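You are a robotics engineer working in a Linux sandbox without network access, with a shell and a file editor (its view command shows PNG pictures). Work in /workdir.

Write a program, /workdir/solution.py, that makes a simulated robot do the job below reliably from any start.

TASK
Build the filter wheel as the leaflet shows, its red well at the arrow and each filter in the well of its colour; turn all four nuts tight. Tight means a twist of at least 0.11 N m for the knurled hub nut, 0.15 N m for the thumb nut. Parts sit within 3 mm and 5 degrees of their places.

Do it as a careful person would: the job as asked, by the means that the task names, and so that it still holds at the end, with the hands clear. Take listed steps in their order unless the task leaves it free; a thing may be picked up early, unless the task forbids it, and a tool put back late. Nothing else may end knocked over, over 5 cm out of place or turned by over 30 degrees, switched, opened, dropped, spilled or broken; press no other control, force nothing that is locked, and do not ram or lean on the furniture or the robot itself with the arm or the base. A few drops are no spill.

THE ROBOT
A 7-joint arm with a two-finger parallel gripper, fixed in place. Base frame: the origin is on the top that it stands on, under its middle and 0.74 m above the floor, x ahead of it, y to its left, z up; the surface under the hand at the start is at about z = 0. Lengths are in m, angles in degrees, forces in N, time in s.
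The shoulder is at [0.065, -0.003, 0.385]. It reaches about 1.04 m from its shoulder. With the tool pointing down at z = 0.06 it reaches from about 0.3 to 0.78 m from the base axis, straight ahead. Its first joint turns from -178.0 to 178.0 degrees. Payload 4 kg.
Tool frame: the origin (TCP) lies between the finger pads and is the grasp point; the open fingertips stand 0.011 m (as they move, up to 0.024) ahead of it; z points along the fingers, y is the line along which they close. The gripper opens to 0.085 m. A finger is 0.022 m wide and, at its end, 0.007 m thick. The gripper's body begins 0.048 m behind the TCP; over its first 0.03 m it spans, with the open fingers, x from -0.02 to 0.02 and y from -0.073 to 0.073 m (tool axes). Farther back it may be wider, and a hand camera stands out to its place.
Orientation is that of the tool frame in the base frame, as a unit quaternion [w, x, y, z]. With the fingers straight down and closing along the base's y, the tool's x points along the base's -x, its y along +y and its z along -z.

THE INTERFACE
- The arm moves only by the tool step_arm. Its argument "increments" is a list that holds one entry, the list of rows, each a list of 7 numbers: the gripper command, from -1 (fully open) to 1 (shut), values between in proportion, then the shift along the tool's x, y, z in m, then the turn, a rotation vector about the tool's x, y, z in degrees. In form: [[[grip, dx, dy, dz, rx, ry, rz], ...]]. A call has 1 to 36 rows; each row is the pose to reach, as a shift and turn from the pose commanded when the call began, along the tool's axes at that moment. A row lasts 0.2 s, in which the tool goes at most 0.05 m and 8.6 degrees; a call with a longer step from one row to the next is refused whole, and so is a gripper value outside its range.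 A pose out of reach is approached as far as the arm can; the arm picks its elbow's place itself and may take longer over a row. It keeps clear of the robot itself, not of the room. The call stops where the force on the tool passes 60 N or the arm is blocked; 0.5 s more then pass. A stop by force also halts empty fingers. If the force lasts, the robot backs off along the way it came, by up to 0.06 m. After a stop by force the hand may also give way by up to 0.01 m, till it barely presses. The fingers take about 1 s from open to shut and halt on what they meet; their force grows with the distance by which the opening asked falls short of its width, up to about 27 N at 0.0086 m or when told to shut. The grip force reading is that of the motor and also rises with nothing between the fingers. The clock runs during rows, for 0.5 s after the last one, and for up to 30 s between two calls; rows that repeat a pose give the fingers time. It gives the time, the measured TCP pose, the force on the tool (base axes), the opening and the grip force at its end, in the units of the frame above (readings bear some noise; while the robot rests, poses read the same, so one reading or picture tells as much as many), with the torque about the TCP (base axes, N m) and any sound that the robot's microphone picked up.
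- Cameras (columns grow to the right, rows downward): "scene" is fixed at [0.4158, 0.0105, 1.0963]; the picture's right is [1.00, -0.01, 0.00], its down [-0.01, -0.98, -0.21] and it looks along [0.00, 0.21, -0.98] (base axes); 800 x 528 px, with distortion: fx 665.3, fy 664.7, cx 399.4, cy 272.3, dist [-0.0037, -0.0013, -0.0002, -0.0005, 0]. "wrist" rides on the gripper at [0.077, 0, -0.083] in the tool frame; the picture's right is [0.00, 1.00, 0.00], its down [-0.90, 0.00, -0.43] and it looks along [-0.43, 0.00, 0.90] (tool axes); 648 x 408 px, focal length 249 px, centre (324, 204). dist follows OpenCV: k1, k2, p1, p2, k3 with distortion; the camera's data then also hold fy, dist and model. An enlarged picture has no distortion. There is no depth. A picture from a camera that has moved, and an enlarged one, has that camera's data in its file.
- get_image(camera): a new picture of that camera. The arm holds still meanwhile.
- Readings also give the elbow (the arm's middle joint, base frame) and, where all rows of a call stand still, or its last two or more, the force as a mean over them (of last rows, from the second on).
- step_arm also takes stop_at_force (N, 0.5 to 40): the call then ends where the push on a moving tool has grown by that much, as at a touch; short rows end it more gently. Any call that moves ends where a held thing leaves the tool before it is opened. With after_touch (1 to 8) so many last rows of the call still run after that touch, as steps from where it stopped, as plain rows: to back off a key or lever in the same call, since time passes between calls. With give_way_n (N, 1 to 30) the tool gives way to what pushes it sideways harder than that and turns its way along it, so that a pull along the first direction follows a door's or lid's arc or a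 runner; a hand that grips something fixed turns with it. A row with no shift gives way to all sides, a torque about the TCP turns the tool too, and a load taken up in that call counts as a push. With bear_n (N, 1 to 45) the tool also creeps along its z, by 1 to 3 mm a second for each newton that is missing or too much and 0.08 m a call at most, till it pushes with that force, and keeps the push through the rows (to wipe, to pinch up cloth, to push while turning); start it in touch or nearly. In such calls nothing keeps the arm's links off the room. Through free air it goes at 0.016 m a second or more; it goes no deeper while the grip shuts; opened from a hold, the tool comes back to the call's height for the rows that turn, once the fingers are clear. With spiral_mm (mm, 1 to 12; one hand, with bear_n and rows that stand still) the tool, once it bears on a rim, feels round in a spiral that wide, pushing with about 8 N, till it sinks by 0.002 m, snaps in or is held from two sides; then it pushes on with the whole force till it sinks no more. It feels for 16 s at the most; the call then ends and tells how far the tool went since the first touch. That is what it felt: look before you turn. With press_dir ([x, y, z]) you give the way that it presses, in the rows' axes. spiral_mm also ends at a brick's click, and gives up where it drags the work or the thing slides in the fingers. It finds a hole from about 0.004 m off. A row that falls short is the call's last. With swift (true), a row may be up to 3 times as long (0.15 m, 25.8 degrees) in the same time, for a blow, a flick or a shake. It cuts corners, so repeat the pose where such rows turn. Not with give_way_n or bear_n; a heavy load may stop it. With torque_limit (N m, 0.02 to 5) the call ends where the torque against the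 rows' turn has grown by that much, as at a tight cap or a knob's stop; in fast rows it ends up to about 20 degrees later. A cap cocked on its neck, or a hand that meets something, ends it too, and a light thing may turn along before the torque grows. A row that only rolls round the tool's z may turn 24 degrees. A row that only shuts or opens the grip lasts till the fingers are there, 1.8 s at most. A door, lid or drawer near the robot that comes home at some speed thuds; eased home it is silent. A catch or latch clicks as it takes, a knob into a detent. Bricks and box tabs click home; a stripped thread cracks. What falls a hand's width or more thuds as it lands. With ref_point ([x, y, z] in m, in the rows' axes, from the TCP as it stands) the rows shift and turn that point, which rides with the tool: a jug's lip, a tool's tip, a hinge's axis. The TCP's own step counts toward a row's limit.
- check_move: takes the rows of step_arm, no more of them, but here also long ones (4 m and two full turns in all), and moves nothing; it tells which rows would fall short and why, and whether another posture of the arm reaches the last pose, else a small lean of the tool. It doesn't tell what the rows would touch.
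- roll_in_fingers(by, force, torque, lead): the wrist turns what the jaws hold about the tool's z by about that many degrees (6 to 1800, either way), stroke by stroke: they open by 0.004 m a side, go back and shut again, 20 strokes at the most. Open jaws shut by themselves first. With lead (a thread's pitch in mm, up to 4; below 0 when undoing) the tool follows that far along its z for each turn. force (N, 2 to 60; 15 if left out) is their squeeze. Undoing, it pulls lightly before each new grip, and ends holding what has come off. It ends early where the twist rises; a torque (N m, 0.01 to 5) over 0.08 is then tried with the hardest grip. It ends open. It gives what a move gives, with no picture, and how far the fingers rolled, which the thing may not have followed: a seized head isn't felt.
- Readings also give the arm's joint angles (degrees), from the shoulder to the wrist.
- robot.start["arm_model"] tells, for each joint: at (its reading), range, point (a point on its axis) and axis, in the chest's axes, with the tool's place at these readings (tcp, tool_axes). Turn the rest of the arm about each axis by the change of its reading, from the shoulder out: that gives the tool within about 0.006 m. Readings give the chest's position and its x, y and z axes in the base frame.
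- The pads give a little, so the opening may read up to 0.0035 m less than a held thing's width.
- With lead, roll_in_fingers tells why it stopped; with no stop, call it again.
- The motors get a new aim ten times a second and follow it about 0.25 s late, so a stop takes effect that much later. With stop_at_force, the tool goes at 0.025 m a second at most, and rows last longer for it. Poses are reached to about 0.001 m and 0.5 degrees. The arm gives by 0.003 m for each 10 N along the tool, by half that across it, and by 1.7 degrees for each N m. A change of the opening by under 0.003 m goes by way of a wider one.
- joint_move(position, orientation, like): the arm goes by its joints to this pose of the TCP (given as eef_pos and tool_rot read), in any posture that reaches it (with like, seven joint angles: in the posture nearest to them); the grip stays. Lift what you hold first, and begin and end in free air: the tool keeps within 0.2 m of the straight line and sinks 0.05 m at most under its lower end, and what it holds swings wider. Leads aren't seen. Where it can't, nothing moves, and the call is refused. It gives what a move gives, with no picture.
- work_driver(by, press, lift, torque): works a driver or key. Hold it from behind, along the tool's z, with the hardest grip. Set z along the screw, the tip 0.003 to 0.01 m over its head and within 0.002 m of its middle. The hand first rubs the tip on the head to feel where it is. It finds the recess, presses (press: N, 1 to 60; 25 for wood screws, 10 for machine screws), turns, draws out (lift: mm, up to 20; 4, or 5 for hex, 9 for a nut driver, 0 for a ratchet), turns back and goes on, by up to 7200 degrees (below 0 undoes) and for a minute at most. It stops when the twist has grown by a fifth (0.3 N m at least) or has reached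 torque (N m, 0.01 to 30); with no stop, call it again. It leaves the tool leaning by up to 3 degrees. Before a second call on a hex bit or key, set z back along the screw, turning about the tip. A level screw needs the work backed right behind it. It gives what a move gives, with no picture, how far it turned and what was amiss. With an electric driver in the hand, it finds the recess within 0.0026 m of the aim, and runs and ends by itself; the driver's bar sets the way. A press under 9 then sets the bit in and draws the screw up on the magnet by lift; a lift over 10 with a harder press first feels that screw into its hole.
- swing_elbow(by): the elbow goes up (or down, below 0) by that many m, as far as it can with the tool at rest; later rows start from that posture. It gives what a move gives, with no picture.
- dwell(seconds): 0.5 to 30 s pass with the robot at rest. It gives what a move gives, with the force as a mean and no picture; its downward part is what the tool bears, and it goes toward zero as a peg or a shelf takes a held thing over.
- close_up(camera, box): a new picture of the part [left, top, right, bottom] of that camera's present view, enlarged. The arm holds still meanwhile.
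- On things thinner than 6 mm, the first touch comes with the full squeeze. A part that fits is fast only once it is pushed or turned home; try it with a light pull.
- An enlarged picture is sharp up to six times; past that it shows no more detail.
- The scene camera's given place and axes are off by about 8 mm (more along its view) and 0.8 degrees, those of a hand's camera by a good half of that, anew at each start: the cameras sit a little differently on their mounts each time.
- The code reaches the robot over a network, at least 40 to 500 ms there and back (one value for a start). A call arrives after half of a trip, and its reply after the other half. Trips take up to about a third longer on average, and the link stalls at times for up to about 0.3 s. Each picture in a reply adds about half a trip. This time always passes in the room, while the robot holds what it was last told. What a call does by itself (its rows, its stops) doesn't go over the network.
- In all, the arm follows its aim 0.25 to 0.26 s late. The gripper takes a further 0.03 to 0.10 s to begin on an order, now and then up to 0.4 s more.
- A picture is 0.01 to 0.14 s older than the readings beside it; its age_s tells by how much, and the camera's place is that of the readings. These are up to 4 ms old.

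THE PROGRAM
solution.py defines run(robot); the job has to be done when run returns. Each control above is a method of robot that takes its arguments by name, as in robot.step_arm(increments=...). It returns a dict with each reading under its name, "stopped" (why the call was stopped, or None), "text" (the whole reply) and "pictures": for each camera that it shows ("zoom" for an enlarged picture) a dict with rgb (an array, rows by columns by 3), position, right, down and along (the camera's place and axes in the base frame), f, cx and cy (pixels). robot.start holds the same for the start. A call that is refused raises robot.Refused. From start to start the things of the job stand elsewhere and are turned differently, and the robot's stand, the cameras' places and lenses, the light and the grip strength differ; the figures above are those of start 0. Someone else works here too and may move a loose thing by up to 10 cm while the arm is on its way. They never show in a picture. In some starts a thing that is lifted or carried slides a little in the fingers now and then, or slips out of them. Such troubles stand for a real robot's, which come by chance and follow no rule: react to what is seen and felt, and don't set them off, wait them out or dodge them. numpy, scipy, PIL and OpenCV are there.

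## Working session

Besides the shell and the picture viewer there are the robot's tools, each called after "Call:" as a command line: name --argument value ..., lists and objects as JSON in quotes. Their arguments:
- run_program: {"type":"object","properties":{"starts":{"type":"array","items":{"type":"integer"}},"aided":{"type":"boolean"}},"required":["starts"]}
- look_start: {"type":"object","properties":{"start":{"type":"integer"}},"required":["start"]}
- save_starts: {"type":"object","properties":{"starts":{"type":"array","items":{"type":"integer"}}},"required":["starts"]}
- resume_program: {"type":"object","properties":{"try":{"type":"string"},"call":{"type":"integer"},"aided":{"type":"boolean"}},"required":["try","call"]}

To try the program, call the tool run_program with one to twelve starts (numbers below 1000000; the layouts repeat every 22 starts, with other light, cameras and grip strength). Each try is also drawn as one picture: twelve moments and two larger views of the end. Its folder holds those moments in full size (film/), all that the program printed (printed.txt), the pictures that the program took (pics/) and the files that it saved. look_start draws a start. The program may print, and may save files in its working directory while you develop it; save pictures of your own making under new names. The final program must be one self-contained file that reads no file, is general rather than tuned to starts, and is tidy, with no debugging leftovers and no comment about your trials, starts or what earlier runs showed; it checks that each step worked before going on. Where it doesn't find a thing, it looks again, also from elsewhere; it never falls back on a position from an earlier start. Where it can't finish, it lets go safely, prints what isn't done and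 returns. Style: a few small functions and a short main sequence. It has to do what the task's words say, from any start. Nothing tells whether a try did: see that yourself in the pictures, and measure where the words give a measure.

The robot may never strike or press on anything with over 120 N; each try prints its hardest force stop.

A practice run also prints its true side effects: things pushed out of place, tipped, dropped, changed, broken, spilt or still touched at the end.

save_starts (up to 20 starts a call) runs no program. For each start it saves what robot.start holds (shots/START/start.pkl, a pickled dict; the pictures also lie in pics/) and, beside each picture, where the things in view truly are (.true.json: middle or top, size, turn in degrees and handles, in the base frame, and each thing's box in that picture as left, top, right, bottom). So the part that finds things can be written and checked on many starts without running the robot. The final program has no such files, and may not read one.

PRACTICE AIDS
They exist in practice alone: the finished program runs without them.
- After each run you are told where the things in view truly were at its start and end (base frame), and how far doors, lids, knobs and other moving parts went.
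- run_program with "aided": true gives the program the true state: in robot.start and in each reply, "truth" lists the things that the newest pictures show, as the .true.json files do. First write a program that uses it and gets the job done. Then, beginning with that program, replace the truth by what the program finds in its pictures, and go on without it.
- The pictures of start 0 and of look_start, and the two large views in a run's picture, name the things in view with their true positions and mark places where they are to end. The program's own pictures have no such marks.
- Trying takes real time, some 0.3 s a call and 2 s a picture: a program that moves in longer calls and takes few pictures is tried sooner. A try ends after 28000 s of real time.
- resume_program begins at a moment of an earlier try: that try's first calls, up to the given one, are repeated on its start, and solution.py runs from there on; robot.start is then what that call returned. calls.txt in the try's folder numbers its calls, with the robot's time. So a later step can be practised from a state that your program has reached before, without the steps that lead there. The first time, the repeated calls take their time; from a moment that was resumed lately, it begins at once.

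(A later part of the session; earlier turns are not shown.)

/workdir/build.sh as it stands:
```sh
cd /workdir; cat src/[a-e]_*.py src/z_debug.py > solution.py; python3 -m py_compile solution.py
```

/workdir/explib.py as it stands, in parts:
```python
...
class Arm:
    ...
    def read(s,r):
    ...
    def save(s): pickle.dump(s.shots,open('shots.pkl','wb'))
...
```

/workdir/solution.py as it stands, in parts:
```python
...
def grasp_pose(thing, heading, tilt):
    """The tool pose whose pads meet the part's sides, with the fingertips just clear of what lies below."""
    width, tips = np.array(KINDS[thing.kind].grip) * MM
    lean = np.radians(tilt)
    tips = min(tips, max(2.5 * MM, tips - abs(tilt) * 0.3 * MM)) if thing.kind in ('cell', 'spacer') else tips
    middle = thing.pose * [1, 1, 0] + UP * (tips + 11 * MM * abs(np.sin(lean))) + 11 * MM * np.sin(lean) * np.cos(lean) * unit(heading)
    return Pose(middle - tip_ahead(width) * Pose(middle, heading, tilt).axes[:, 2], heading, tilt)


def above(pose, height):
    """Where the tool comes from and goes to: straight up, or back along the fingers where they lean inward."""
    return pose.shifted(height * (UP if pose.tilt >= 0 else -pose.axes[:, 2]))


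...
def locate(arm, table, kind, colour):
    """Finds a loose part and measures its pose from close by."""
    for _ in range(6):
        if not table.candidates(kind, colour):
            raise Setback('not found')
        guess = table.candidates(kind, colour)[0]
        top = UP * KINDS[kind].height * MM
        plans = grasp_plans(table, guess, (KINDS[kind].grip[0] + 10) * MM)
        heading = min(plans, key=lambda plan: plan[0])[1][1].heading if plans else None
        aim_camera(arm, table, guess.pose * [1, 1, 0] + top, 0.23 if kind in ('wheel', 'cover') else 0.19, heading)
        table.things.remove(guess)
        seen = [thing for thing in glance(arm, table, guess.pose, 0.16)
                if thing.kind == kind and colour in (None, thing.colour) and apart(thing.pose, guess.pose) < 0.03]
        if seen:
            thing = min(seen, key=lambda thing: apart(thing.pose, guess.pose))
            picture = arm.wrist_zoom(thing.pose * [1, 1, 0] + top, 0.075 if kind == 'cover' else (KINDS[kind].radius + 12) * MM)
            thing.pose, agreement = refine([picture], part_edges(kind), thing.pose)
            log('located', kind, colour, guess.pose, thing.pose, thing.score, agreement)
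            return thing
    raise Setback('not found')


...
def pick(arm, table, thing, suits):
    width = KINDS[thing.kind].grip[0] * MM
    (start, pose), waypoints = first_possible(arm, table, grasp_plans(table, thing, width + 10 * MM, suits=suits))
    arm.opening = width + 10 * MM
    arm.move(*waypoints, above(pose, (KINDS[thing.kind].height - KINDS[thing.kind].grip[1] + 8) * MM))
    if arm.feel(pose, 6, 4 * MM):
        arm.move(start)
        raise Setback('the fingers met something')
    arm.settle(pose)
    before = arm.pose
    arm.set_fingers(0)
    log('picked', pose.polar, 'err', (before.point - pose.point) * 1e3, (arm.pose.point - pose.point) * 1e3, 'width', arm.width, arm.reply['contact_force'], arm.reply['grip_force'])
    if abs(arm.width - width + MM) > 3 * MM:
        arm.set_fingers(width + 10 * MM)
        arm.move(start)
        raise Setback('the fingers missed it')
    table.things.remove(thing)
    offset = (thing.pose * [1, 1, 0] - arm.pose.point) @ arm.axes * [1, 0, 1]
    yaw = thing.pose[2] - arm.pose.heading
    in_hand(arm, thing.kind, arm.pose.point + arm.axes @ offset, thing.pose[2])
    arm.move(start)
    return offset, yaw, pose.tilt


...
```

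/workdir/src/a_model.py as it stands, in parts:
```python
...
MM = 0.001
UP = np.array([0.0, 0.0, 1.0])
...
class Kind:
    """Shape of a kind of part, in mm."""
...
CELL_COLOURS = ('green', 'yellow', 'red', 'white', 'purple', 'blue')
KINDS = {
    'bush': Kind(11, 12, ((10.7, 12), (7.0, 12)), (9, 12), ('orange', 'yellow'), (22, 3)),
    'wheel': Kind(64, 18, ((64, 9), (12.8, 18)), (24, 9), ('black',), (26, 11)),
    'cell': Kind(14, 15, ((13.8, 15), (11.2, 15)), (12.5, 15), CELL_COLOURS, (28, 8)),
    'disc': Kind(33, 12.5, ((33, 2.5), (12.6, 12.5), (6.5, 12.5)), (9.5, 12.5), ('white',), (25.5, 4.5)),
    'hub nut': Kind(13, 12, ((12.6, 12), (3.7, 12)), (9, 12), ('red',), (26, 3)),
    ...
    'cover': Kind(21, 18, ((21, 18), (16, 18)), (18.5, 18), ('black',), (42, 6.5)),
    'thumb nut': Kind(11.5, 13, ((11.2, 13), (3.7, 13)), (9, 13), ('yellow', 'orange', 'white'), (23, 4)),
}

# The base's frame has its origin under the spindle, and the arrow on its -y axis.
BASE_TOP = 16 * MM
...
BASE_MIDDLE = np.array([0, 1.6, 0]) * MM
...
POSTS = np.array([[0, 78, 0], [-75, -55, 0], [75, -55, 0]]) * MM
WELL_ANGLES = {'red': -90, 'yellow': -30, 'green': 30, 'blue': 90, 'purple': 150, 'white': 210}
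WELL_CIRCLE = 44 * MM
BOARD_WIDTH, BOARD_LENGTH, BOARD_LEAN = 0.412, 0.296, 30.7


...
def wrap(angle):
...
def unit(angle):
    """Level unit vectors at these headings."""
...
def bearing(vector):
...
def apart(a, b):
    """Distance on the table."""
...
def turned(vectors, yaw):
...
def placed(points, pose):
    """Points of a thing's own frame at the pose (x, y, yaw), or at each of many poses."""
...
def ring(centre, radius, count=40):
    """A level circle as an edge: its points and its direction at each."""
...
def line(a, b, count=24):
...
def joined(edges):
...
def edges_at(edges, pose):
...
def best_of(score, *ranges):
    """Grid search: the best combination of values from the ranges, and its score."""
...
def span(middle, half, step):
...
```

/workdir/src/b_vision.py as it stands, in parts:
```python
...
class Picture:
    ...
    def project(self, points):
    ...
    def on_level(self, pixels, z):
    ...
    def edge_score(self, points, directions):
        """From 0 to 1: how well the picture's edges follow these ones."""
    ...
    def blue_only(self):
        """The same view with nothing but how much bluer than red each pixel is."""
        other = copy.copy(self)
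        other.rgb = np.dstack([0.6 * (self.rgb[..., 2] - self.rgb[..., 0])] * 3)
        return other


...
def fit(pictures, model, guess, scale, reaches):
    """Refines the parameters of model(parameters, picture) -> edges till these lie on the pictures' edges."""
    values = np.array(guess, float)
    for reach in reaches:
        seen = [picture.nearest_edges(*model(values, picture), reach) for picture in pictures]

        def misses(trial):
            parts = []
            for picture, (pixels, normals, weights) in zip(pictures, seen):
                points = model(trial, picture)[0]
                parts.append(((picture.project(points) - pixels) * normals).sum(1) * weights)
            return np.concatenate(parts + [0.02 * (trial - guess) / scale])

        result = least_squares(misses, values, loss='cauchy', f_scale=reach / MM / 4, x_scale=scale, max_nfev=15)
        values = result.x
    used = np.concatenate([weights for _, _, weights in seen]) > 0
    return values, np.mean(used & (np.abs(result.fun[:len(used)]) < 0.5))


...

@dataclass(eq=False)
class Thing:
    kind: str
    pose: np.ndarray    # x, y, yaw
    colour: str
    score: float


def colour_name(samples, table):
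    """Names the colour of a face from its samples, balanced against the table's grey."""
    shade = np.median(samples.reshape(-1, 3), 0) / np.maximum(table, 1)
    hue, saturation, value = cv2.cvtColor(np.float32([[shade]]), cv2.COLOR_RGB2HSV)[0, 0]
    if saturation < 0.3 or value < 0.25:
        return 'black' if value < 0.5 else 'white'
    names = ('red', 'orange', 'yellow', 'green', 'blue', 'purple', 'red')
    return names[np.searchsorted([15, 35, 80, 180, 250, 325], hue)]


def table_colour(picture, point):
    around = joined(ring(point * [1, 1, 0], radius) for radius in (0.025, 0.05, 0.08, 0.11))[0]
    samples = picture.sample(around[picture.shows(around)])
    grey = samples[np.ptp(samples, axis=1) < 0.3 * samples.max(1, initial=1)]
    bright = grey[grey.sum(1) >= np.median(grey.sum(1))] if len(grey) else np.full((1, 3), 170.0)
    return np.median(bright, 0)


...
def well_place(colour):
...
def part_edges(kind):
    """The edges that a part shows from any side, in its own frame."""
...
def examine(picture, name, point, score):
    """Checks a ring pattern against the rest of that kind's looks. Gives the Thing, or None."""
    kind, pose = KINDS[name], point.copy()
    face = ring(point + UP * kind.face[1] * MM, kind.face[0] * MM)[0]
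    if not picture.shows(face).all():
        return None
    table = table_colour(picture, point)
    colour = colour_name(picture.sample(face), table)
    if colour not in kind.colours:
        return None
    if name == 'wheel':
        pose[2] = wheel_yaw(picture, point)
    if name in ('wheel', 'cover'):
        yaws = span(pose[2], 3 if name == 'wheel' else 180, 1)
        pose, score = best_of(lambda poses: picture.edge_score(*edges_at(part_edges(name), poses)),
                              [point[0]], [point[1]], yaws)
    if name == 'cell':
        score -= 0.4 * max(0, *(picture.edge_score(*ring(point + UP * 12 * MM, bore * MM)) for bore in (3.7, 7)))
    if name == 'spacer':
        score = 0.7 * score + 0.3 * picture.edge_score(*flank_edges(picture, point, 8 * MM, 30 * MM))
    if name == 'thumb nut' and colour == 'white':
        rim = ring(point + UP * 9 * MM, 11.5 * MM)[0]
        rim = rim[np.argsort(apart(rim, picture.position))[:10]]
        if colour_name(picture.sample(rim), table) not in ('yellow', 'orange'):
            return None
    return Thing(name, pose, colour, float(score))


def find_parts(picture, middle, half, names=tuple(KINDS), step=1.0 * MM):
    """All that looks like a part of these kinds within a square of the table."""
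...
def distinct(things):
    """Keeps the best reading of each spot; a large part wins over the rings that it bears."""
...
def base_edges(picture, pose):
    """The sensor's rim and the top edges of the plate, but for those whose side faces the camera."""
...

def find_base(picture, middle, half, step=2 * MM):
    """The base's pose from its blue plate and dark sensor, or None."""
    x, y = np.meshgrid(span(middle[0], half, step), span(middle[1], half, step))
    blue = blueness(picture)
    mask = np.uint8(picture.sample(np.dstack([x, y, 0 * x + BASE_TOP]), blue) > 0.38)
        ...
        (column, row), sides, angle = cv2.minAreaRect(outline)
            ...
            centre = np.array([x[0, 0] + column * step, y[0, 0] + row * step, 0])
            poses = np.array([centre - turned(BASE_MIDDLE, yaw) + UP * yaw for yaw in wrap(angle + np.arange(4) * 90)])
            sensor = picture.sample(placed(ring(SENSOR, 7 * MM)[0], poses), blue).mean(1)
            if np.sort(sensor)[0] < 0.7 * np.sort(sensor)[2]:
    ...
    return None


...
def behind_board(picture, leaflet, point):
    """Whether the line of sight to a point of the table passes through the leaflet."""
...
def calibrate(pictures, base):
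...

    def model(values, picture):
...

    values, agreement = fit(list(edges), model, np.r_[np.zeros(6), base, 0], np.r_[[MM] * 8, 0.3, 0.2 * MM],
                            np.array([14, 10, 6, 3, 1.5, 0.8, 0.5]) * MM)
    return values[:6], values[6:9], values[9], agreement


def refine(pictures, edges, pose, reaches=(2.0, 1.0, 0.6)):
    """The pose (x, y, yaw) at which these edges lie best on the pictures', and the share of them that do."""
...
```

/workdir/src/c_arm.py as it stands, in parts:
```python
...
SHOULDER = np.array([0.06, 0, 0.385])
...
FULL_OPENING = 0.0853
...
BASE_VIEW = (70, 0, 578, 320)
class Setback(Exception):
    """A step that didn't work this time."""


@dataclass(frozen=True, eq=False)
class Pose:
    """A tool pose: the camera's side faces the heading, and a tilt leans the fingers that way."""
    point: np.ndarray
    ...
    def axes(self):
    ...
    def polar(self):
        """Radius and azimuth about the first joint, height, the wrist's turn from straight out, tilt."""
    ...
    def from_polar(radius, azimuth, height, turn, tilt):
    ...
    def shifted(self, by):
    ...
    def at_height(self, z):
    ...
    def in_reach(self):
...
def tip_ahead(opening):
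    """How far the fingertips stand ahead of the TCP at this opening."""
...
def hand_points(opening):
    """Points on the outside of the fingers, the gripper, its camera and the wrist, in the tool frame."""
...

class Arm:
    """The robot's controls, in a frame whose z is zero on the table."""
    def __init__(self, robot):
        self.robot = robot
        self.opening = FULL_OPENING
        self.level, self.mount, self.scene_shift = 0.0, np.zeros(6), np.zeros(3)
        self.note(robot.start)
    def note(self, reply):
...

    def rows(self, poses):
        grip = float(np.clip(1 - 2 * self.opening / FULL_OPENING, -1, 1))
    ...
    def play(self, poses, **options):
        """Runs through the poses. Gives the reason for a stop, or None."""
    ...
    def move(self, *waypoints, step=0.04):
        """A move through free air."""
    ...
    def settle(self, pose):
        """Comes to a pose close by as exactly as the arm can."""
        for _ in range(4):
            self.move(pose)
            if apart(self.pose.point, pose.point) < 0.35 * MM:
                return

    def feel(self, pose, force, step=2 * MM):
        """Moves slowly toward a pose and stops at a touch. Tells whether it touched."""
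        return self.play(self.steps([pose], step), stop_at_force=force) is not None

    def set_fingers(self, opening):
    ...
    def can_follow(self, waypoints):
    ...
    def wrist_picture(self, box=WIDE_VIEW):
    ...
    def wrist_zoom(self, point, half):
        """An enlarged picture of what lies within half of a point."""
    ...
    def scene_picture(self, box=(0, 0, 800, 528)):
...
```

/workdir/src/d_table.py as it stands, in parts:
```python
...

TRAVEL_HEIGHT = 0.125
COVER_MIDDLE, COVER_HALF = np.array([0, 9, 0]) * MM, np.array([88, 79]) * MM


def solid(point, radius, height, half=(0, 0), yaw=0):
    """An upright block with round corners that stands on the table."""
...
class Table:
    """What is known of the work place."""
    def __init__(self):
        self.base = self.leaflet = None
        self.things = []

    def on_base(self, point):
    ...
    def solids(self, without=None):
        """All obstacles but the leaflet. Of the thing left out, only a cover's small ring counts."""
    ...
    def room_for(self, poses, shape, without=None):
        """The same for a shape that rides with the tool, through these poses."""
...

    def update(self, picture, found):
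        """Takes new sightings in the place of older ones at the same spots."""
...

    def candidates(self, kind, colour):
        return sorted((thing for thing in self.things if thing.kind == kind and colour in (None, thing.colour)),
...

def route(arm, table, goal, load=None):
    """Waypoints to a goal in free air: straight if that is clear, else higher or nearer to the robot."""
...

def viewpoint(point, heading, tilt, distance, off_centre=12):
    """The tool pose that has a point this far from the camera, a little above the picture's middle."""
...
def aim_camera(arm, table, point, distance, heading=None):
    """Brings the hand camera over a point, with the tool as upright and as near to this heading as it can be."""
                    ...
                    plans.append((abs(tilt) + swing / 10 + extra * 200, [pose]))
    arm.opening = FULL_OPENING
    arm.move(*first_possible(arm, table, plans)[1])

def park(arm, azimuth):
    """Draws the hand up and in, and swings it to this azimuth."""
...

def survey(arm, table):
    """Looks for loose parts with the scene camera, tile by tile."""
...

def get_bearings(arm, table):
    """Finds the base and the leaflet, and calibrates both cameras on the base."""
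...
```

View /workdir/runs/010_start0/film.png

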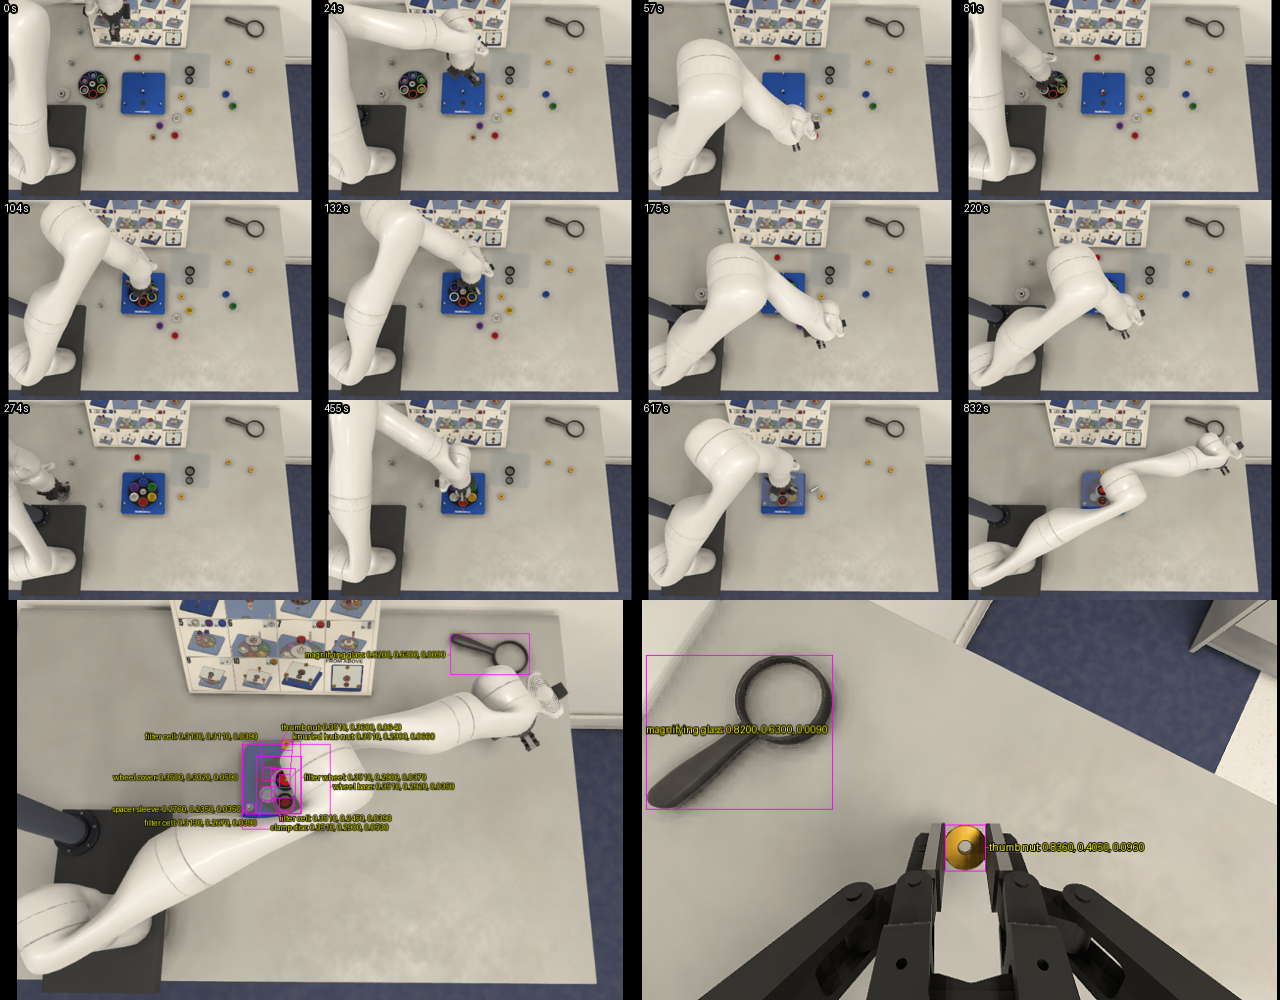

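```bash
cd /workdir; cat > pv.py <<'E'
import sys,glob,json
from PIL import Image,ImageDraw
d=sys.argv[1]; cols=int(sys.argv[2]); W=int(sys.argv[3]); H=W*408//648
F=sorted(glob.glob(f'/workdir/runs/{d}*/pics/*_zoom.png'))
byn={int(f.split('/')[-1].split('_')[0]):f for f in F}
sel=[]
for a in sys.argv[4:]:
    if '-' in a[1:]: x,y=a.split('-'); sel+=[n for n in sorted(byn) if int(x)<=n<=int(y)]
    elif a[0]=='-': sel+=sorted(byn)[int(a):]
    else: sel.append(int(a))
im=Image.new('RGB',(W*cols,H*((len(sel)+cols-1)//cols)))
for i,n in enumerate(sel):
    p=Image.open(byn[n]).convert('RGB').resize((W,H),Image.LANCZOS); ImageDraw.Draw(p).text((3,3),str(n),fill=(255,0,255),font_size=16); im.paste(p,((i%cols)*W,(i//cols)*H))
im.save('/workdir/v/a.png')
E
ls runs/010_start0/pics | grep png | wc -l; head -40 runs/010_start0/calls.txt | cut -c1-100 | tail -12; python3 pv.py 010_start0 6 320 16-33 64-99
```

```text
110
29 51.2 s step_arm
30 52.2 s step_arm
31 53.2 s step_arm
32 54.2 s step_arm
33 55.6 s step_arm
34 55.7 s close_up
35 57.3 s step_arm
36 59.5 s step_arm
37 59.6 s close_up
38 59.8 s close_up
39 60.9 s step_arm
40 61.9 s step_arm
```

View /workdir/v/a.png

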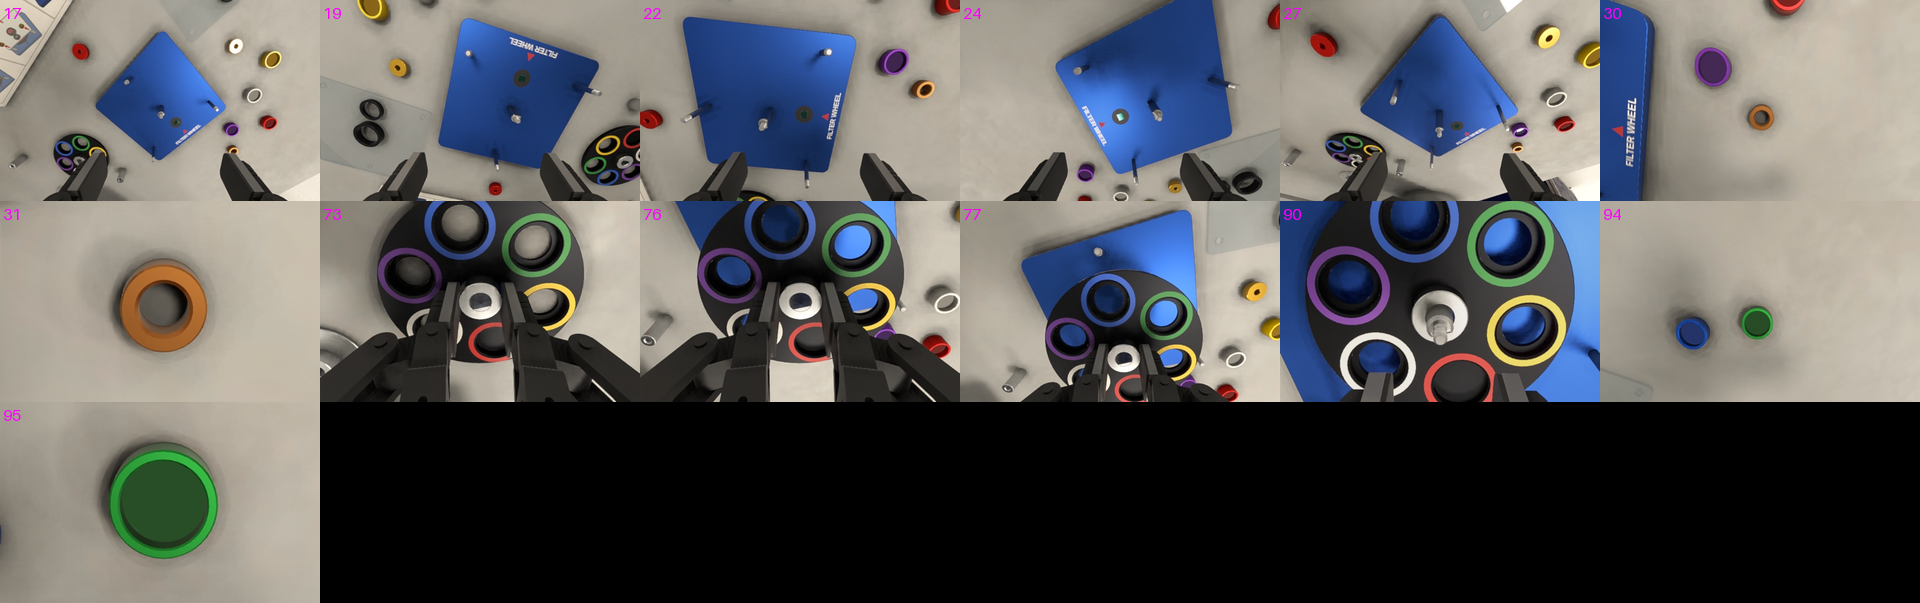

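```bash
cd /workdir; sed -i 's/^byn=.*/byn=dict(enumerate(F))/' pv.py; python3 pv.py 010_start0 8 240 17-20 29-32 59-62 65-68 71-74 77-80 83-86 89-92 95-98 101-104
```

```text
(no output)
```

View /workdir/v/a.png

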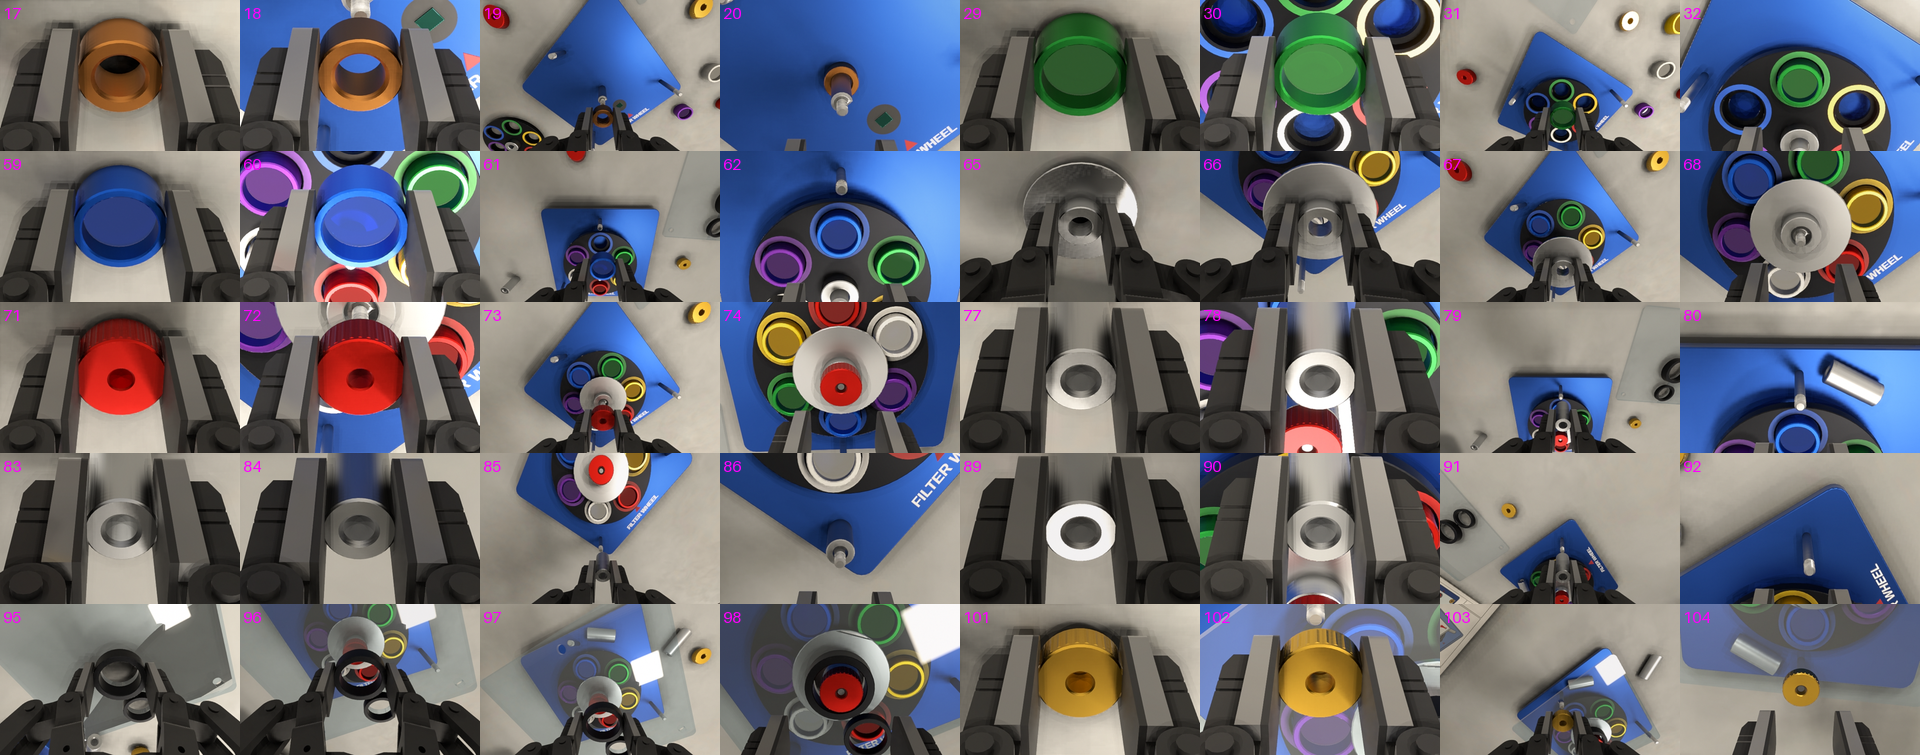

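```bash
cd /workdir; python3 - <<'E'
s=open('src/b_vision.py').read()
s=s.replace('''    """Refines the parameters of model(parameters, picture) -> edges till these lie on the pictures' edges."""''','''    """Refines the parameters of model(parameters, picture) -> edges till these lie on the pictures' edges.

    Gives the parameters, and for each edge point whether a picture's edge runs through it.
    """''')
s=s.replace("return values, np.mean(used & (np.abs(result.fun[:len(used)]) < 0.5))","return values, used & (np.abs(result.fun[:len(used)]) < 0.5)")
s=s.replace("[0.6 * (self.rgb","[0.3 * (self.rgb")
s=s.replace("values, agreement = fit(list(edges)","values, matched = fit(list(edges)").replace("values[9], agreement","values[9], matched.mean()")
a=s.index('def refine')
s=s[:a]+'''def refine(picture, edges, pose, reaches=(2.0, 1.0, 0.6)):
    """The pose (x, y, yaw) at which these edges lie best on the picture's, and which of their points do."""
    return fit([picture], lambda values, _: edges_at(edges, values), pose, np.array([MM, MM, 1]), np.array(reaches) * MM)


def refine_base(picture, guess):
    """The base's exact pose, or None where too little of its outline matches, lengthwise or crosswise."""
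    edges = base_edges(picture, guess)
    pose, matched = refine(picture.blue_only(), edges, guess, (6, 3, 1.5, 0.7))
    support = (edges[1][matched, :2] ** 2).sum(0)
    log('  base', (pose - guess) * [1e3, 1e3, 1], support)
    return pose if support.min() > 14 else None

'''
open('src/b_vision.py','w').write(s)

s=open('src/a_model.py').read()
s=s.replace('''BOARD_WIDTH, BOARD_LENGTH, BOARD_LEAN = 0.412, 0.296, 30.7
''','''COVER_MIDDLE, COVER_HALF = np.array([0, 9, 0]) * MM, np.array([88, 79]) * MM
BOARD_WIDTH, BOARD_LENGTH, BOARD_LEAN = 0.412, 0.296, 30.7
''')
s=s.replace("'disc': Kind(33, 12.5, ((33, 2.5), (12.6, 12.5), (6.5, 12.5)), (9.5, 12.5)","'disc': Kind(33, 13, ((33, 3), (12.6, 13), (6.5, 13)), (9.5, 13)").replace("(25.5, 4.5)","(25.5, 5)")
open('src/a_model.py','w').write(s)

s=open('src/c_arm.py').read()
s=s.replace('''        self.opening = FULL_OPENING
''','''        self.opening, self.held = FULL_OPENING, None
''')
s=s.replace('''            self.move(pose)
            if apart''','''            self.move(pose)
            log('    settle', (self.pose.point - pose.point) * 1e3)
            if apart''')
s=s.replace('''        return self.play(self.steps([pose], step), stop_at_force=force) is not None
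''','''        stopped = self.play(self.steps([pose], step), stop_at_force=force)
        if stopped and 'force' not in stopped:
            raise Setback(stopped)
        return stopped is not None

    def work_in(self):
        """Bears down on a rim and feels round for the hole."""
        self.play([self.pose] * 3, bear_n=10, spiral_mm=4)
        log('  spiral', self.reply['text'].split('\\n')[-3:])
''')
open('src/c_arm.py','w').write(s)

s=open('src/d_table.py').read()
s=s.replace('''TRAVEL_HEIGHT = 0.125
COVER_MIDDLE, COVER_HALF = np.array([0, 9, 0]) * MM, np.array([88, 79]) * MM


''','''ABOVE_POSTS = 0.088


''')
s=s.replace('''        self.things = []
''','''        self.things = []    # the loose parts
        self.fitted = []    # the tops of the parts on the base, in its frame
''')
a=s.index('    def update(self'); b=s.index('    def candidates')
s=s[:a]+'''    def is_loose(self, picture, thing):
        """False for what only looks like a loose part: a drawing on the leaflet or a part of the model."""
        top = thing.pose * [1, 1, 0] + UP * KINDS[thing.kind].height * MM
        return not (self.on_base(thing.pose) or behind_board(picture, self.leaflet, thing.pose) or any(
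            apart(picture.on_level(picture.project(top), point[2]), placed(point, self.base)) < 0.012 for point in self.fitted))

    def update(self, found):
        """Takes new sightings in the place of older ones at the same spots."""
        found = distinct(found)
        self.things = found + [old for old in self.things if all(
            apart(old.pose, new.pose) > (0.025 if old.kind == new.kind else 0.015) for new in found)]
        return found

'''+s[b:]
a=s.index('def route('); b=s.index('def viewpoint')
s=s[:a]+'''def route(arm, table, goal):
    """Waypoints to a goal in free air: straight if that is clear, else higher or nearer to the robot."""
    shape = arm.shape()
    here, there = arm.polar, goal.polar
    options = [[goal]]
    for height in (max(here[2], there[2]), ABOVE_POSTS + 0.05, 0.2, 0.32):
        options.append([arm.pose.at_height(height), goal.at_height(height), goal])
        for radius in (0.45, 0.33):
            inner = [Pose.from_polar(radius, end[1], height, np.clip(end[3], -150, 150), 0) for end in (here, there)]
            options += [inner + [goal], [arm.pose.at_height(height)] + inner + [goal.at_height(height), goal]]
    wanted = min(0.012, table.room_for([arm.pose, goal], shape) - 2 * MM)
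    for waypoints in options:
        poses = arm.steps(waypoints, 0.015)
        turning_back = next((i for i, pose in enumerate(poses) if pose.in_reach()), 0)
        if all(pose.in_reach() for pose in poses[turning_back:]) and table.room_for(poses, shape) > wanted:
            return waypoints
    return None


def travel(arm, table, goal):
    waypoints = route(arm, table, goal)
    if waypoints is None:
        raise Setback('no clear way there')
    arm.move(*waypoints)


def first_possible(arm, table, plans):
    """Of (cost, poses) pairs, the cheapest whose poses the arm can get to and run through; and the way there."""
    for _, poses in sorted(plans, key=lambda plan: plan[0])[:40]:
        waypoints = route(arm, table, poses[0])
        if waypoints and arm.can_follow(waypoints + poses[1:]):
            return poses, waypoints
    raise Setback('the arm finds no way to get there')


'''+s[b:]
a=s.index('def survey('); b=s.index('def get_bearings')
s=s[:a]+'''def loose_parts(table, picture, middle, half):
    return [thing for thing in find_parts(picture, middle, half) if table.is_loose(picture, thing)]


def survey(arm, table):
    """Looks for loose parts with the scene camera, tile by tile."""
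    tiles = [(left, top, left + 300, top + 198) for top in (0, 165, 330) for left in (0, 250, 500)]
    table.update([thing for tile in tiles for thing in loose_parts(table, arm.scene_picture(tile), table.base, 0.68)])


def glance(arm, table, point, half):
    """Looks for loose parts round a point with the hand camera."""
    return table.update(loose_parts(table, arm.wrist_picture(), point, half))


'''+s[b:]
s=s.replace('''    arm.opening = FULL_OPENING
    arm.move(*first''','''    if not arm.held:
        arm.opening = FULL_OPENING
    arm.move(*first''')
open('src/d_table.py','w').write(s)

s=open('src/c_arm.py').read()
s=s.replace('''    def rows(self, poses):''','''    def shape(self):
        """Points on the hand and on what it holds, in the tool frame."""
        hand = hand_points(max(self.width, self.opening))
        return np.concatenate([hand, self.held.outline()]) if self.held else hand

    def foot(self):
        """Where the middle of the held part's underside is."""
        return self.pose.point + self.axes @ self.held.offset

    def rows(self, poses):''')
s=s.replace('''class Arm:''','''@dataclass(eq=False)
class Held:
    """A part in the fingers."""
    thing: Thing
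    offset: np.ndarray      # of its foot, in the tool frame
    yaw: float              # from the tool's heading
    tilt: float             # of the tool, when the part is upright
    mark: np.ndarray = None     # where the hand camera saw it as it was gripped

    def pose_for(self, foot, heading):
        """The tool pose that has the part upright with its foot at this point."""
        pose = Pose(foot, heading, self.tilt)
        return pose.shifted(-pose.axes @ self.offset)

    def outline(self):
        if self.thing.kind == 'cover':
            corners = COVER_MIDDLE + np.array([[-1, -1, 0], [1, -1, 0], [1, 1, 0], [-1, 1, 0]]) * np.r_[COVER_HALF, 0]
            rim = joined(line(corners[i - 1], corners[i], 12) for i in range(4))[0]
        else:
            rim = ring(np.zeros(3), KINDS[self.thing.kind].radius * MM, 16)[0]
        points = np.concatenate([rim, rim / 2, rim + UP * 4 * MM])
        return self.offset + turned(points, self.yaw) @ Pose(UP, 0, self.tilt).axes


class Arm:''')
open('src/c_arm.py','w').write(s)
E
cat > src/e_task.py <<'E'

# ------------------------------------------------------------------ picking up and setting down

SPARE_OPENING = 10 * MM


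def grasp_pose(thing, heading, tilt):
    """The tool pose whose pads meet the part's sides, with the fingertips just clear of what lies below."""
    width, tips = np.array(KINDS[thing.kind].grip) * MM
    if tilt and thing.kind == 'cell':
        tips = 3 * MM
    sine, cosine = np.sin(np.radians(tilt)), np.cos(np.radians(tilt))
    middle = thing.pose * [1, 1, 0] + UP * tips + 11 * MM * (abs(sine) * UP + sine * cosine * unit(heading))
    return Pose(middle - tip_ahead(width) * Pose(middle, heading, tilt).axes[:, 2], heading, tilt)


def above(pose, height):
    """Where the tool comes from and goes to: straight up, or back along the fingers where they lean inward."""
    return pose.shifted(height * (UP if pose.tilt >= 0 else -pose.axes[:, 2]))


def grasp_plans(table, thing, tried):
    """Ways to grip a part, with their costs: upright, with room to spare and not tried before is best."""
    azimuth, plans = bearing(thing.pose - SHOULDER), []
    shape = hand_points(KINDS[thing.kind].grip[0] * MM + SPARE_OPENING)
    for tilt in (0, -8, 10, -16, 20, -24, 30, -32, 40, 48, 55):
        for turn in range(-150, 151, 10) if tilt == 0 else range(-60, 61, 10):
            pose = grasp_pose(thing, azimuth + turn, tilt)
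            sweep = [above(pose, height) for height in (0.06, 0.04, 0.02, 0.01, 0)]
            final_turn = wrap(pose.heading - thing.pose[2] + table.base[2] - bearing(table.base - SHOULDER))
            if not all(step.in_reach() for step in sweep) or thing.kind in KEYED and not tilt and abs(final_turn) > 140:
                continue
            room = table.room_for(sweep, shape, thing) / MM
            repeats = sum(abs(wrap(2 * (pose.heading - heading))) < 50 for heading in tried)
            if room > -2:
                cost = 30 * (tilt != 0) + abs(tilt) / 2 + abs(turn) / 30 + 15 * repeats - 8 * min(room, 3) - min(room, 12)
                plans.append((cost, [sweep[0], pose]))
    return plans


def confirm(arm, table, guess):
    """Looks at a sighting from close by. Gives the part with its exact pose, or None if it isn't there."""
    kind, top = guess.kind, UP * KINDS[guess.kind].height * MM
    plans = grasp_plans(table, guess, ())
    heading = min(plans, key=lambda plan: plan[0])[1][1].heading if plans else None
    try:
        aim_camera(arm, table, guess.pose * [1, 1, 0] + top, 0.23 if kind in KEYED else 0.19, heading)
    finally:
        table.things.remove(guess)
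    for thing in sorted(glance(arm, table, guess.pose, 0.16), key=lambda thing: apart(thing.pose, guess.pose)):
        if thing.kind == kind and (kind != 'cell' or thing.colour == guess.colour) and apart(thing.pose, guess.pose) < 0.03:
            half = 0.075 if kind == 'cover' else (KINDS[kind].radius + 12) * MM
            thing.pose, matched = refine(arm.wrist_zoom(thing.pose * [1, 1, 0] + top, half), part_edges(kind), thing.pose)
            log('located', kind, thing.colour, (guess.pose - thing.pose) * [1e3, 1e3, 1], thing.pose, thing.score, matched.mean())
            return thing
    log('NOT THERE', guess)
    return None


def looks(arm, table):
    """Ever wider searches, one after each yield: round the hand, by the scene camera, then patch by patch."""
    yield
    below = arm.pose.point * [1, 1, 0]
    patches = [Pose.from_polar(radius, bearing(table.base - SHOULDER) + side, 0, 0, 0).point
               for radius, sides in ((0.3, (35, 70, 0, -35)), (0.55, (-35, -12, 35, 55)), (0.78, (-5, -25))) for side in sides]
    for patch in [below, None] + patches:
        log('SEARCH', patch)
        try:
            if patch is None:
                park(arm, -45)
                survey(arm, table)
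            else:
                aim_camera(arm, table, patch, 0.34)
                glance(arm, table, patch, 0.24)
        except Setback:
            continue
        yield


def locate(arm, table, kind, colour):
    """Finds a loose part and measures its pose from close by."""
    for _ in looks(arm, table):
        for _ in range(4):
            for guess in table.candidates(kind, colour)[:1]:
                try:
                    thing = confirm(arm, table, guess)
                except Setback as trouble:
                    log('CANNOT LOOK', guess, trouble)
                    continue
                if thing:
                    return thing
    raise Unfinished('it is nowhere to be found')


def sight_held(arm):
    """Where the held part shows: its shift along the tool's x and y (mm) if it kept its height, and its pitch."""
    held, kind = arm.held, KINDS[arm.held.thing.kind]
    top = UP * kind.height * MM
    points, directions = (turned(part, arm.pose.heading + held.yaw) for part in part_edges(held.thing.kind))
    middle = arm.foot() + Rotation.from_rotvec(arm.axes[:, 1] * (arm.pose.tilt - held.tilt), degrees=True).apply(top)
    picture = arm.wrist_zoom(middle, 0.06 if held.thing.kind in KEYED else (kind.radius + 8) * MM)

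    def edges(x, y, pitch):
        turn = Rotation.from_rotvec(arm.axes[:, 1] * (pitch + arm.pose.tilt - held.tilt), degrees=True).as_matrix()
        return (points - top) @ turn.T + middle + arm.axes @ [x * MM, y * MM, 0], directions @ turn.T

    rough, score = best_of(lambda grid: np.array([picture.edge_score(*edges(*row)) for row in grid]),
                           span(0, 8, 0.4), span(0, 0.8, 0.4), span(0, 12, 4))
    values, matched = fit([picture], lambda values, _: edges(*values), rough, np.array([1, 1, 1.0]), [0.8 * MM, 0.6 * MM])
    log('  in hand', values, matched.mean(), rough, score, arm.width)
    return values


def still_held(arm):
    return abs(arm.width - (KINDS[arm.held.thing.kind].grip[0] - 1) * MM) < 3 * MM


def pick(arm, table, thing, tried):
    """Grips a part and lifts it."""
    kind = KINDS[thing.kind]
    arm.opening = kind.grip[0] * MM + SPARE_OPENING
    (start, pose), waypoints = first_possible(arm, table, grasp_plans(table, thing, tried))
    arm.move(*waypoints, above(pose, (kind.height - kind.grip[1] + 8) * MM))
    if arm.feel(pose, 5, 4 * MM):
        tried.append(pose.heading)
        raise Setback('the fingers met something')
    arm.move(pose)
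    arm.set_fingers(0)
    offset = (thing.pose * [1, 1, 0] - arm.pose.point) @ arm.axes * [1, 0, 1]
    arm.held = Held(thing, offset, thing.pose[2] - arm.pose.heading, pose.tilt)
    log('picked', pose.polar, 'err', (arm.pose.point - pose.point) * 1e3, 'width', arm.width)
    if still_held(arm):
        arm.held.mark = sight_held(arm)
    if arm.held.mark is None or abs(arm.held.mark[0]) > 4:
        arm.held = None
        tried.append(pose.heading)
        raise Setback('the fingers missed it')
    table.things.remove(thing)
    arm.move(start)


def set_down(arm, table):
    """Stands the held part on a free spot where the upright tool can grip it, and lets go."""
    held, shape = arm.held, arm.shape()
    wanted = (arm.foot() + table.base) / 2 if held.tilt else arm.foot()
    plans = []
    for radius in np.arange(0.33, 0.7, 0.03):
        for azimuth in span(bearing(wanted - SHOULDER), 40, 4):
            spot = Pose.from_polar(radius, azimuth, 0, 0, 0).point
            for turn in (0, -30, 30):
                pose = held.pose_for(spot + UP * MM, azimuth + turn)
                if apart(spot, table.base) < 0.42 and pose.in_reach() and above(pose, 0.05).in_reach():
                    room = min(table.room_for([pose], shape), table.room(ring(spot + UP * MM, 0.015)[0], table.solids()))
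                    if room > 4 * MM:
                        plans.append((apart(spot, wanted) - 12 * min(room, 0.025) + abs(turn) / 1000, [above(pose, 0.05), pose]))
    (start, pose), waypoints = first_possible(arm, table, plans)
    arm.move(*waypoints, above(pose, 0.015))
    touched = arm.feel(pose.shifted(-5 * MM * UP), 4, 1.5 * MM)
    log('set down', pose.polar, touched, arm.foot())
    let_go(arm, table)
    arm.move(start)


def let_go(arm, table):
    """Opens the fingers, and notes that the part is now loose below them."""
    thing = arm.held.thing
    thing.pose = np.r_[arm.foot()[:2], arm.pose.heading + arm.held.yaw]
    table.things.append(thing)
    arm.held = None
    arm.set_fingers(KINDS[thing.kind].grip[0] * MM + SPARE_OPENING)


def fetch(arm, table, step, tried):
    """Gets a part into the upright hand; one that takes a leaning grip is first moved to a handier spot."""
    for _ in range(3):
        pick(arm, table, locate(arm, table, step.kind, step.colour), tried)
        if arm.held.tilt == 0:
            return
        set_down(arm, table)
    raise Setback('no upright grip')


# ------------------------------------------------------------------ building

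@dataclass(frozen=True, eq=False)
class Step:
    """One part's way into the model, in the base's frame."""
    kind: str
    place: np.ndarray
    entry: float            # the height of its foot where it meets the post or the well
    stop: float             # where it comes to rest by itself
    seat: float             # where it is in the end
    colour: str = None
    torque: float = 0.0     # N m, for a nut

    @property
    def name(self):
        return f'{self.colour} {self.kind}' if self.colour else self.kind


def leaflet_steps():
    spindle, spindle_top, post_top = np.zeros(3), 69.3 * MM, 68 * MM
    return [Step('bush', spindle, spindle_top, BASE_TOP, BASE_TOP),
            Step('wheel', spindle, spindle_top, WHEEL_SEAT, WHEEL_SEAT),
            *(Step('cell', well_place(colour), 37.5 * MM, 31 * MM, 31 * MM, colour) for colour in CELL_COLOURS),
            Step('disc', spindle, spindle_top, 46 * MM, 46 * MM),
            Step('hub nut', spindle, spindle_top, 65.5 * MM, 59.5 * MM, torque=0.18),
            *(Step('spacer', post, post_top, BASE_TOP, BASE_TOP) for post in POSTS),
            Step('cover', spindle, 71.5 * MM, 53.4 * MM, 53.4 * MM),
            *(Step('thumb nut', post, post_top, 64 * MM, 57.5 * MM, torque=0.22) for post in POSTS)]


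def placing_heading(arm, table, step):
    """A keyed part sets the heading; else the fingers close round the wheel, clear of the neighbours."""
    azimuth = bearing(placed(step.place, table.base) - SHOULDER)
    if step.kind in KEYED:
        return table.base[2] - arm.held.yaw
    if step.kind in ('cell', 'spacer'):
        outward = table.base[2] + bearing(step.place)
        return outward if abs(wrap(outward - azimuth)) < 90 else outward + 180
    return azimuth


def measure_base(arm, table, heading):
    """Looks at the base from over its spindle and updates its pose. Gives the picture."""
    for height in (0.15, 0.24, 0.3):
        travel(arm, table, Pose(table.base * [1, 1, 0] + UP * height, heading))
        picture = arm.wrist_picture(BASE_VIEW)
        pose = refine_base(picture, table.base)
        if pose is None:
            rough = find_base(picture, table.base, 0.3, table.base[2])
            pose = None if rough is None else refine_base(picture, rough)
        if pose is not None:
            moved, table.base = apart(pose, table.base), pose
            if moved < 0.01:
                return picture
    raise Setback('the base is not where it was')


def wheel_turn(picture, table):
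    """By how much the mounted wheel's red well is off the arrow."""
    wells = joined(ring(well_place(colour) + UP * (WHEEL_SEAT + 9.3 * MM), 19.3 * MM) for colour in WELL_ANGLES)
    pose, _ = best_of(lambda poses: picture.edge_score(*edges_at(wells, poses)),
                      [table.base[0]], [table.base[1]], span(table.base[2], 12, 0.25))
    log('  wheel', pose[2] - table.base[2], _)
    return pose[2] - table.base[2]


def check_grip(arm):
    if not still_held(arm):
        raise Setback('it slipped out of the fingers')
    x, _, pitch = sight_held(arm) - arm.held.mark
    if abs(x) > 1.0 or abs(pitch) > (2.5 if arm.held.thing.kind in KEYED else 7):
        raise Setback('it slid in the fingers')


def lower_onto(arm, step):
    """Lowers the held part by feel till it rests. Tells whether that is as deep as it should go."""
    def down_to(height, force, pace):
        return arm.feel(arm.pose.shifted(UP * (height - arm.foot()[2])), force, pace)

    for attempt in range(3):
        for height, force, pace in ((step.entry - 6 * MM, 5, MM), (step.stop + 4 * MM, 7, 3 * MM), (step.stop - 4 * MM, 5, MM)):
            height = max(height, step.stop - 4 * MM)
            if arm.foot()[2] > height + MM and down_to(height, force, pace):
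                break
        else:
            log('  NO TOUCH', arm.foot()[2], arm.reply['contact_force'])
            return False
        log('  touch', (arm.foot()[2] - step.stop) * 1e3, arm.reply['contact_force'])
        if arm.foot()[2] < step.stop + (1.6 if step.torque else 2.5) * MM:
            return True
        if attempt < 2:
            arm.work_in()
    return False


def tighten(arm, step):
    """Runs a nut down its thread till the twist has risen to the step's torque."""
    rolled = 0
    for _ in range(6):
        reply = arm.note(arm.robot.roll_in_fingers(by=1800, torque=step.torque, lead=1.0))
        rolled += reply['fingers rolled']
        log('  roll', reply['fingers rolled'], reply['stopped'], arm.pose.point, [l for l in reply['text'].split('\n') if 'ound' in l])
        if reply['stopped']:
            break
    if 'torque asked' not in (reply['stopped'] or '') or rolled < 0.6 * 360 * (step.stop - step.seat) / MM:
        raise Unfinished('the nut did not run down and come tight')


def is_seated(arm, table, step):
    """Whether the hand camera shows the part in its place."""
    kind = KINDS[step.kind]
    place = placed(step.place, table.base)
    picture = arm.wrist_zoom(place + UP * (step.seat + kind.height * MM), 0.075 if step.kind in KEYED else 0.04)
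    edges = part_edges(step.kind)
    edges[0] += UP * step.seat
    pose, score = best_of(lambda poses: picture.edge_score(*edges_at(edges, poses)), span(place[0], 3 * MM, 0.4 * MM),
                          span(place[1], 3 * MM, 0.4 * MM), span(table.base[2], 4 * (step.kind in KEYED), 0.5))
    log('  seated', step.name, score, turned((pose - place) * [1e3, 1e3, 0], -arm.pose.heading)[:2], pose[2] - table.base[2])
    return score > 0.3


def put_in(arm, table, step):
    """Takes the held part to its place, seats it and lets go."""
    for _ in range(3):
        picture = measure_base(arm, table, placing_heading(arm, table, step))
        place = turned(step.place, wheel_turn(picture, table)) if step.kind == 'cell' else step.place
        over = arm.held.pose_for(placed(place, table.base) + UP * (step.entry + 4 * MM), placing_heading(arm, table, step))
        hover = over.shifted(UP * (ABOVE_POSTS - 4 * MM - step.entry))
        arm.move(hover, over.shifted(UP * 4 * MM))
        check_grip(arm)
        arm.settle(over)
        if lower_onto(arm, step):
            break
        arm.move(arm.pose.at_height(hover.point[2]), step=0.01)
    else:
        raise Setback('it does not go in')
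    arm.held = None
    if step.torque:
        tighten(arm, step)
    arm.set_fingers((KINDS[step.kind].grip[0] + 6) * MM)
    arm.move(arm.pose.at_height(0.14))


def recover(arm, table):
    """Brings the hand back up into free air, empty."""
    if arm.held and not still_held(arm):
        let_go(arm, table)
    if not arm.held:
        arm.set_fingers(max(arm.width + 6 * MM, arm.opening))
    if arm.pose.point[2] < 0.1:
        arm.move(above(arm.pose, 0.11 - arm.pose.point[2]), step=0.02)
    if arm.held:
        set_down(arm, table)


def carry_out(arm, table, step):
    tried = []
    for _ in range(12):
        try:
            recover(arm, table)
            fetch(arm, table, step, tried)
            put_in(arm, table, step)
            if is_seated(arm, table, step):
                table.fitted.append(step.place + UP * (step.seat + KINDS[step.kind].height * MM))
                return
            print(f'{step.name}: not in its place')
        except Setback as trouble:
            print(f'{step.name}: {trouble}', arm.reply['t'], arm.pose.point, arm.width)
            if DEBUG:
                arm.scene_picture()
                arm.wrist_picture((0, 0, 648, 408))
    raise Unfinished('it failed again and again')


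def run(robot):
    arm, table, steps = Arm(robot), Table(), leaflet_steps()
    try:
        get_bearings(arm, table)
        while steps:
            carry_out(arm, table, steps[0])
            steps.pop(0)
        print('The filter wheel is built.')
    except (Setback, Unfinished) as trouble:
        print(f'Stopped at the {steps[0].name}: {trouble}. Not done:', ', '.join(step.name for step in steps))
    recover(arm, table)
    if DEBUG:
        measure_base(arm, table, arm.polar[1])
    park(arm, -20)
E
python3 - <<'E'
s=open('/workdir/src/a_model.py').read()
s=s.replace("# The base's frame","KEYED = ('wheel', 'cover')     # the parts whose yaw matters\n\n# The base's frame")
s=s.replace("WELL_CIRCLE = 44 * MM","WELL_CIRCLE = 44 * MM\nWHEEL_SEAT = 28 * MM")
open('/workdir/src/a_model.py','w').write(s)
s=open('/workdir/src/c_arm.py').read()
s=s.replace('''    """A step that didn't work this time."""
''','''    """A step that didn't work this time."""


class Unfinished(Exception):
    """A step that can't be done."""
''')
open('/workdir/src/c_arm.py','w').write(s)
s=open('/workdir/src/b_vision.py').read()
s=s.replace("in ('wheel', 'cover')","in KEYED")
s=s.replace('''def find_base(picture, middle, half, step=2 * MM):
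    """The base's pose from its blue plate and dark sensor, or None."""''','''def find_base(picture, middle, half, yaw=None, step=2 * MM):
    """The base's pose from its blue plate, or None. The dark sensor tells which way it faces, unless a yaw is known."""''')
s=s.replace('''            poses = np.array([centre - turned(BASE_MIDDLE, yaw) + UP * yaw for yaw in wrap(angle + np.arange(4) * 90)])
''','''            poses = np.array([centre - turned(BASE_MIDDLE, turn) + UP * turn for turn in wrap(angle + np.arange(4) * 90)])
            if yaw is not None:
                return poses[np.argmin(np.abs(wrap(poses[:, 2] - yaw)))]
''')
open('/workdir/src/b_vision.py','w').write(s)
E
cat > src/z_debug.py <<'E'


np.set_printoptions(precision=3, suppress=True, linewidth=200)
DEBUG = True


def log(*a):
    with open('log.txt', 'a') as f:
        print(*[round(float(x), 4) if isinstance(x, (float, np.floating)) else x for x in a], file=f)


_print = print


def print(*a, **k):
    if 'file' not in k:
        log('>>>', *a)
    _print(*a, **k)
E
sh build.sh; grep -n "fingers" runs/010_start0/printed.txt | head -2
```

```text
97:fingers rolled: 940.0
111:fingers rolled: 900.0
```

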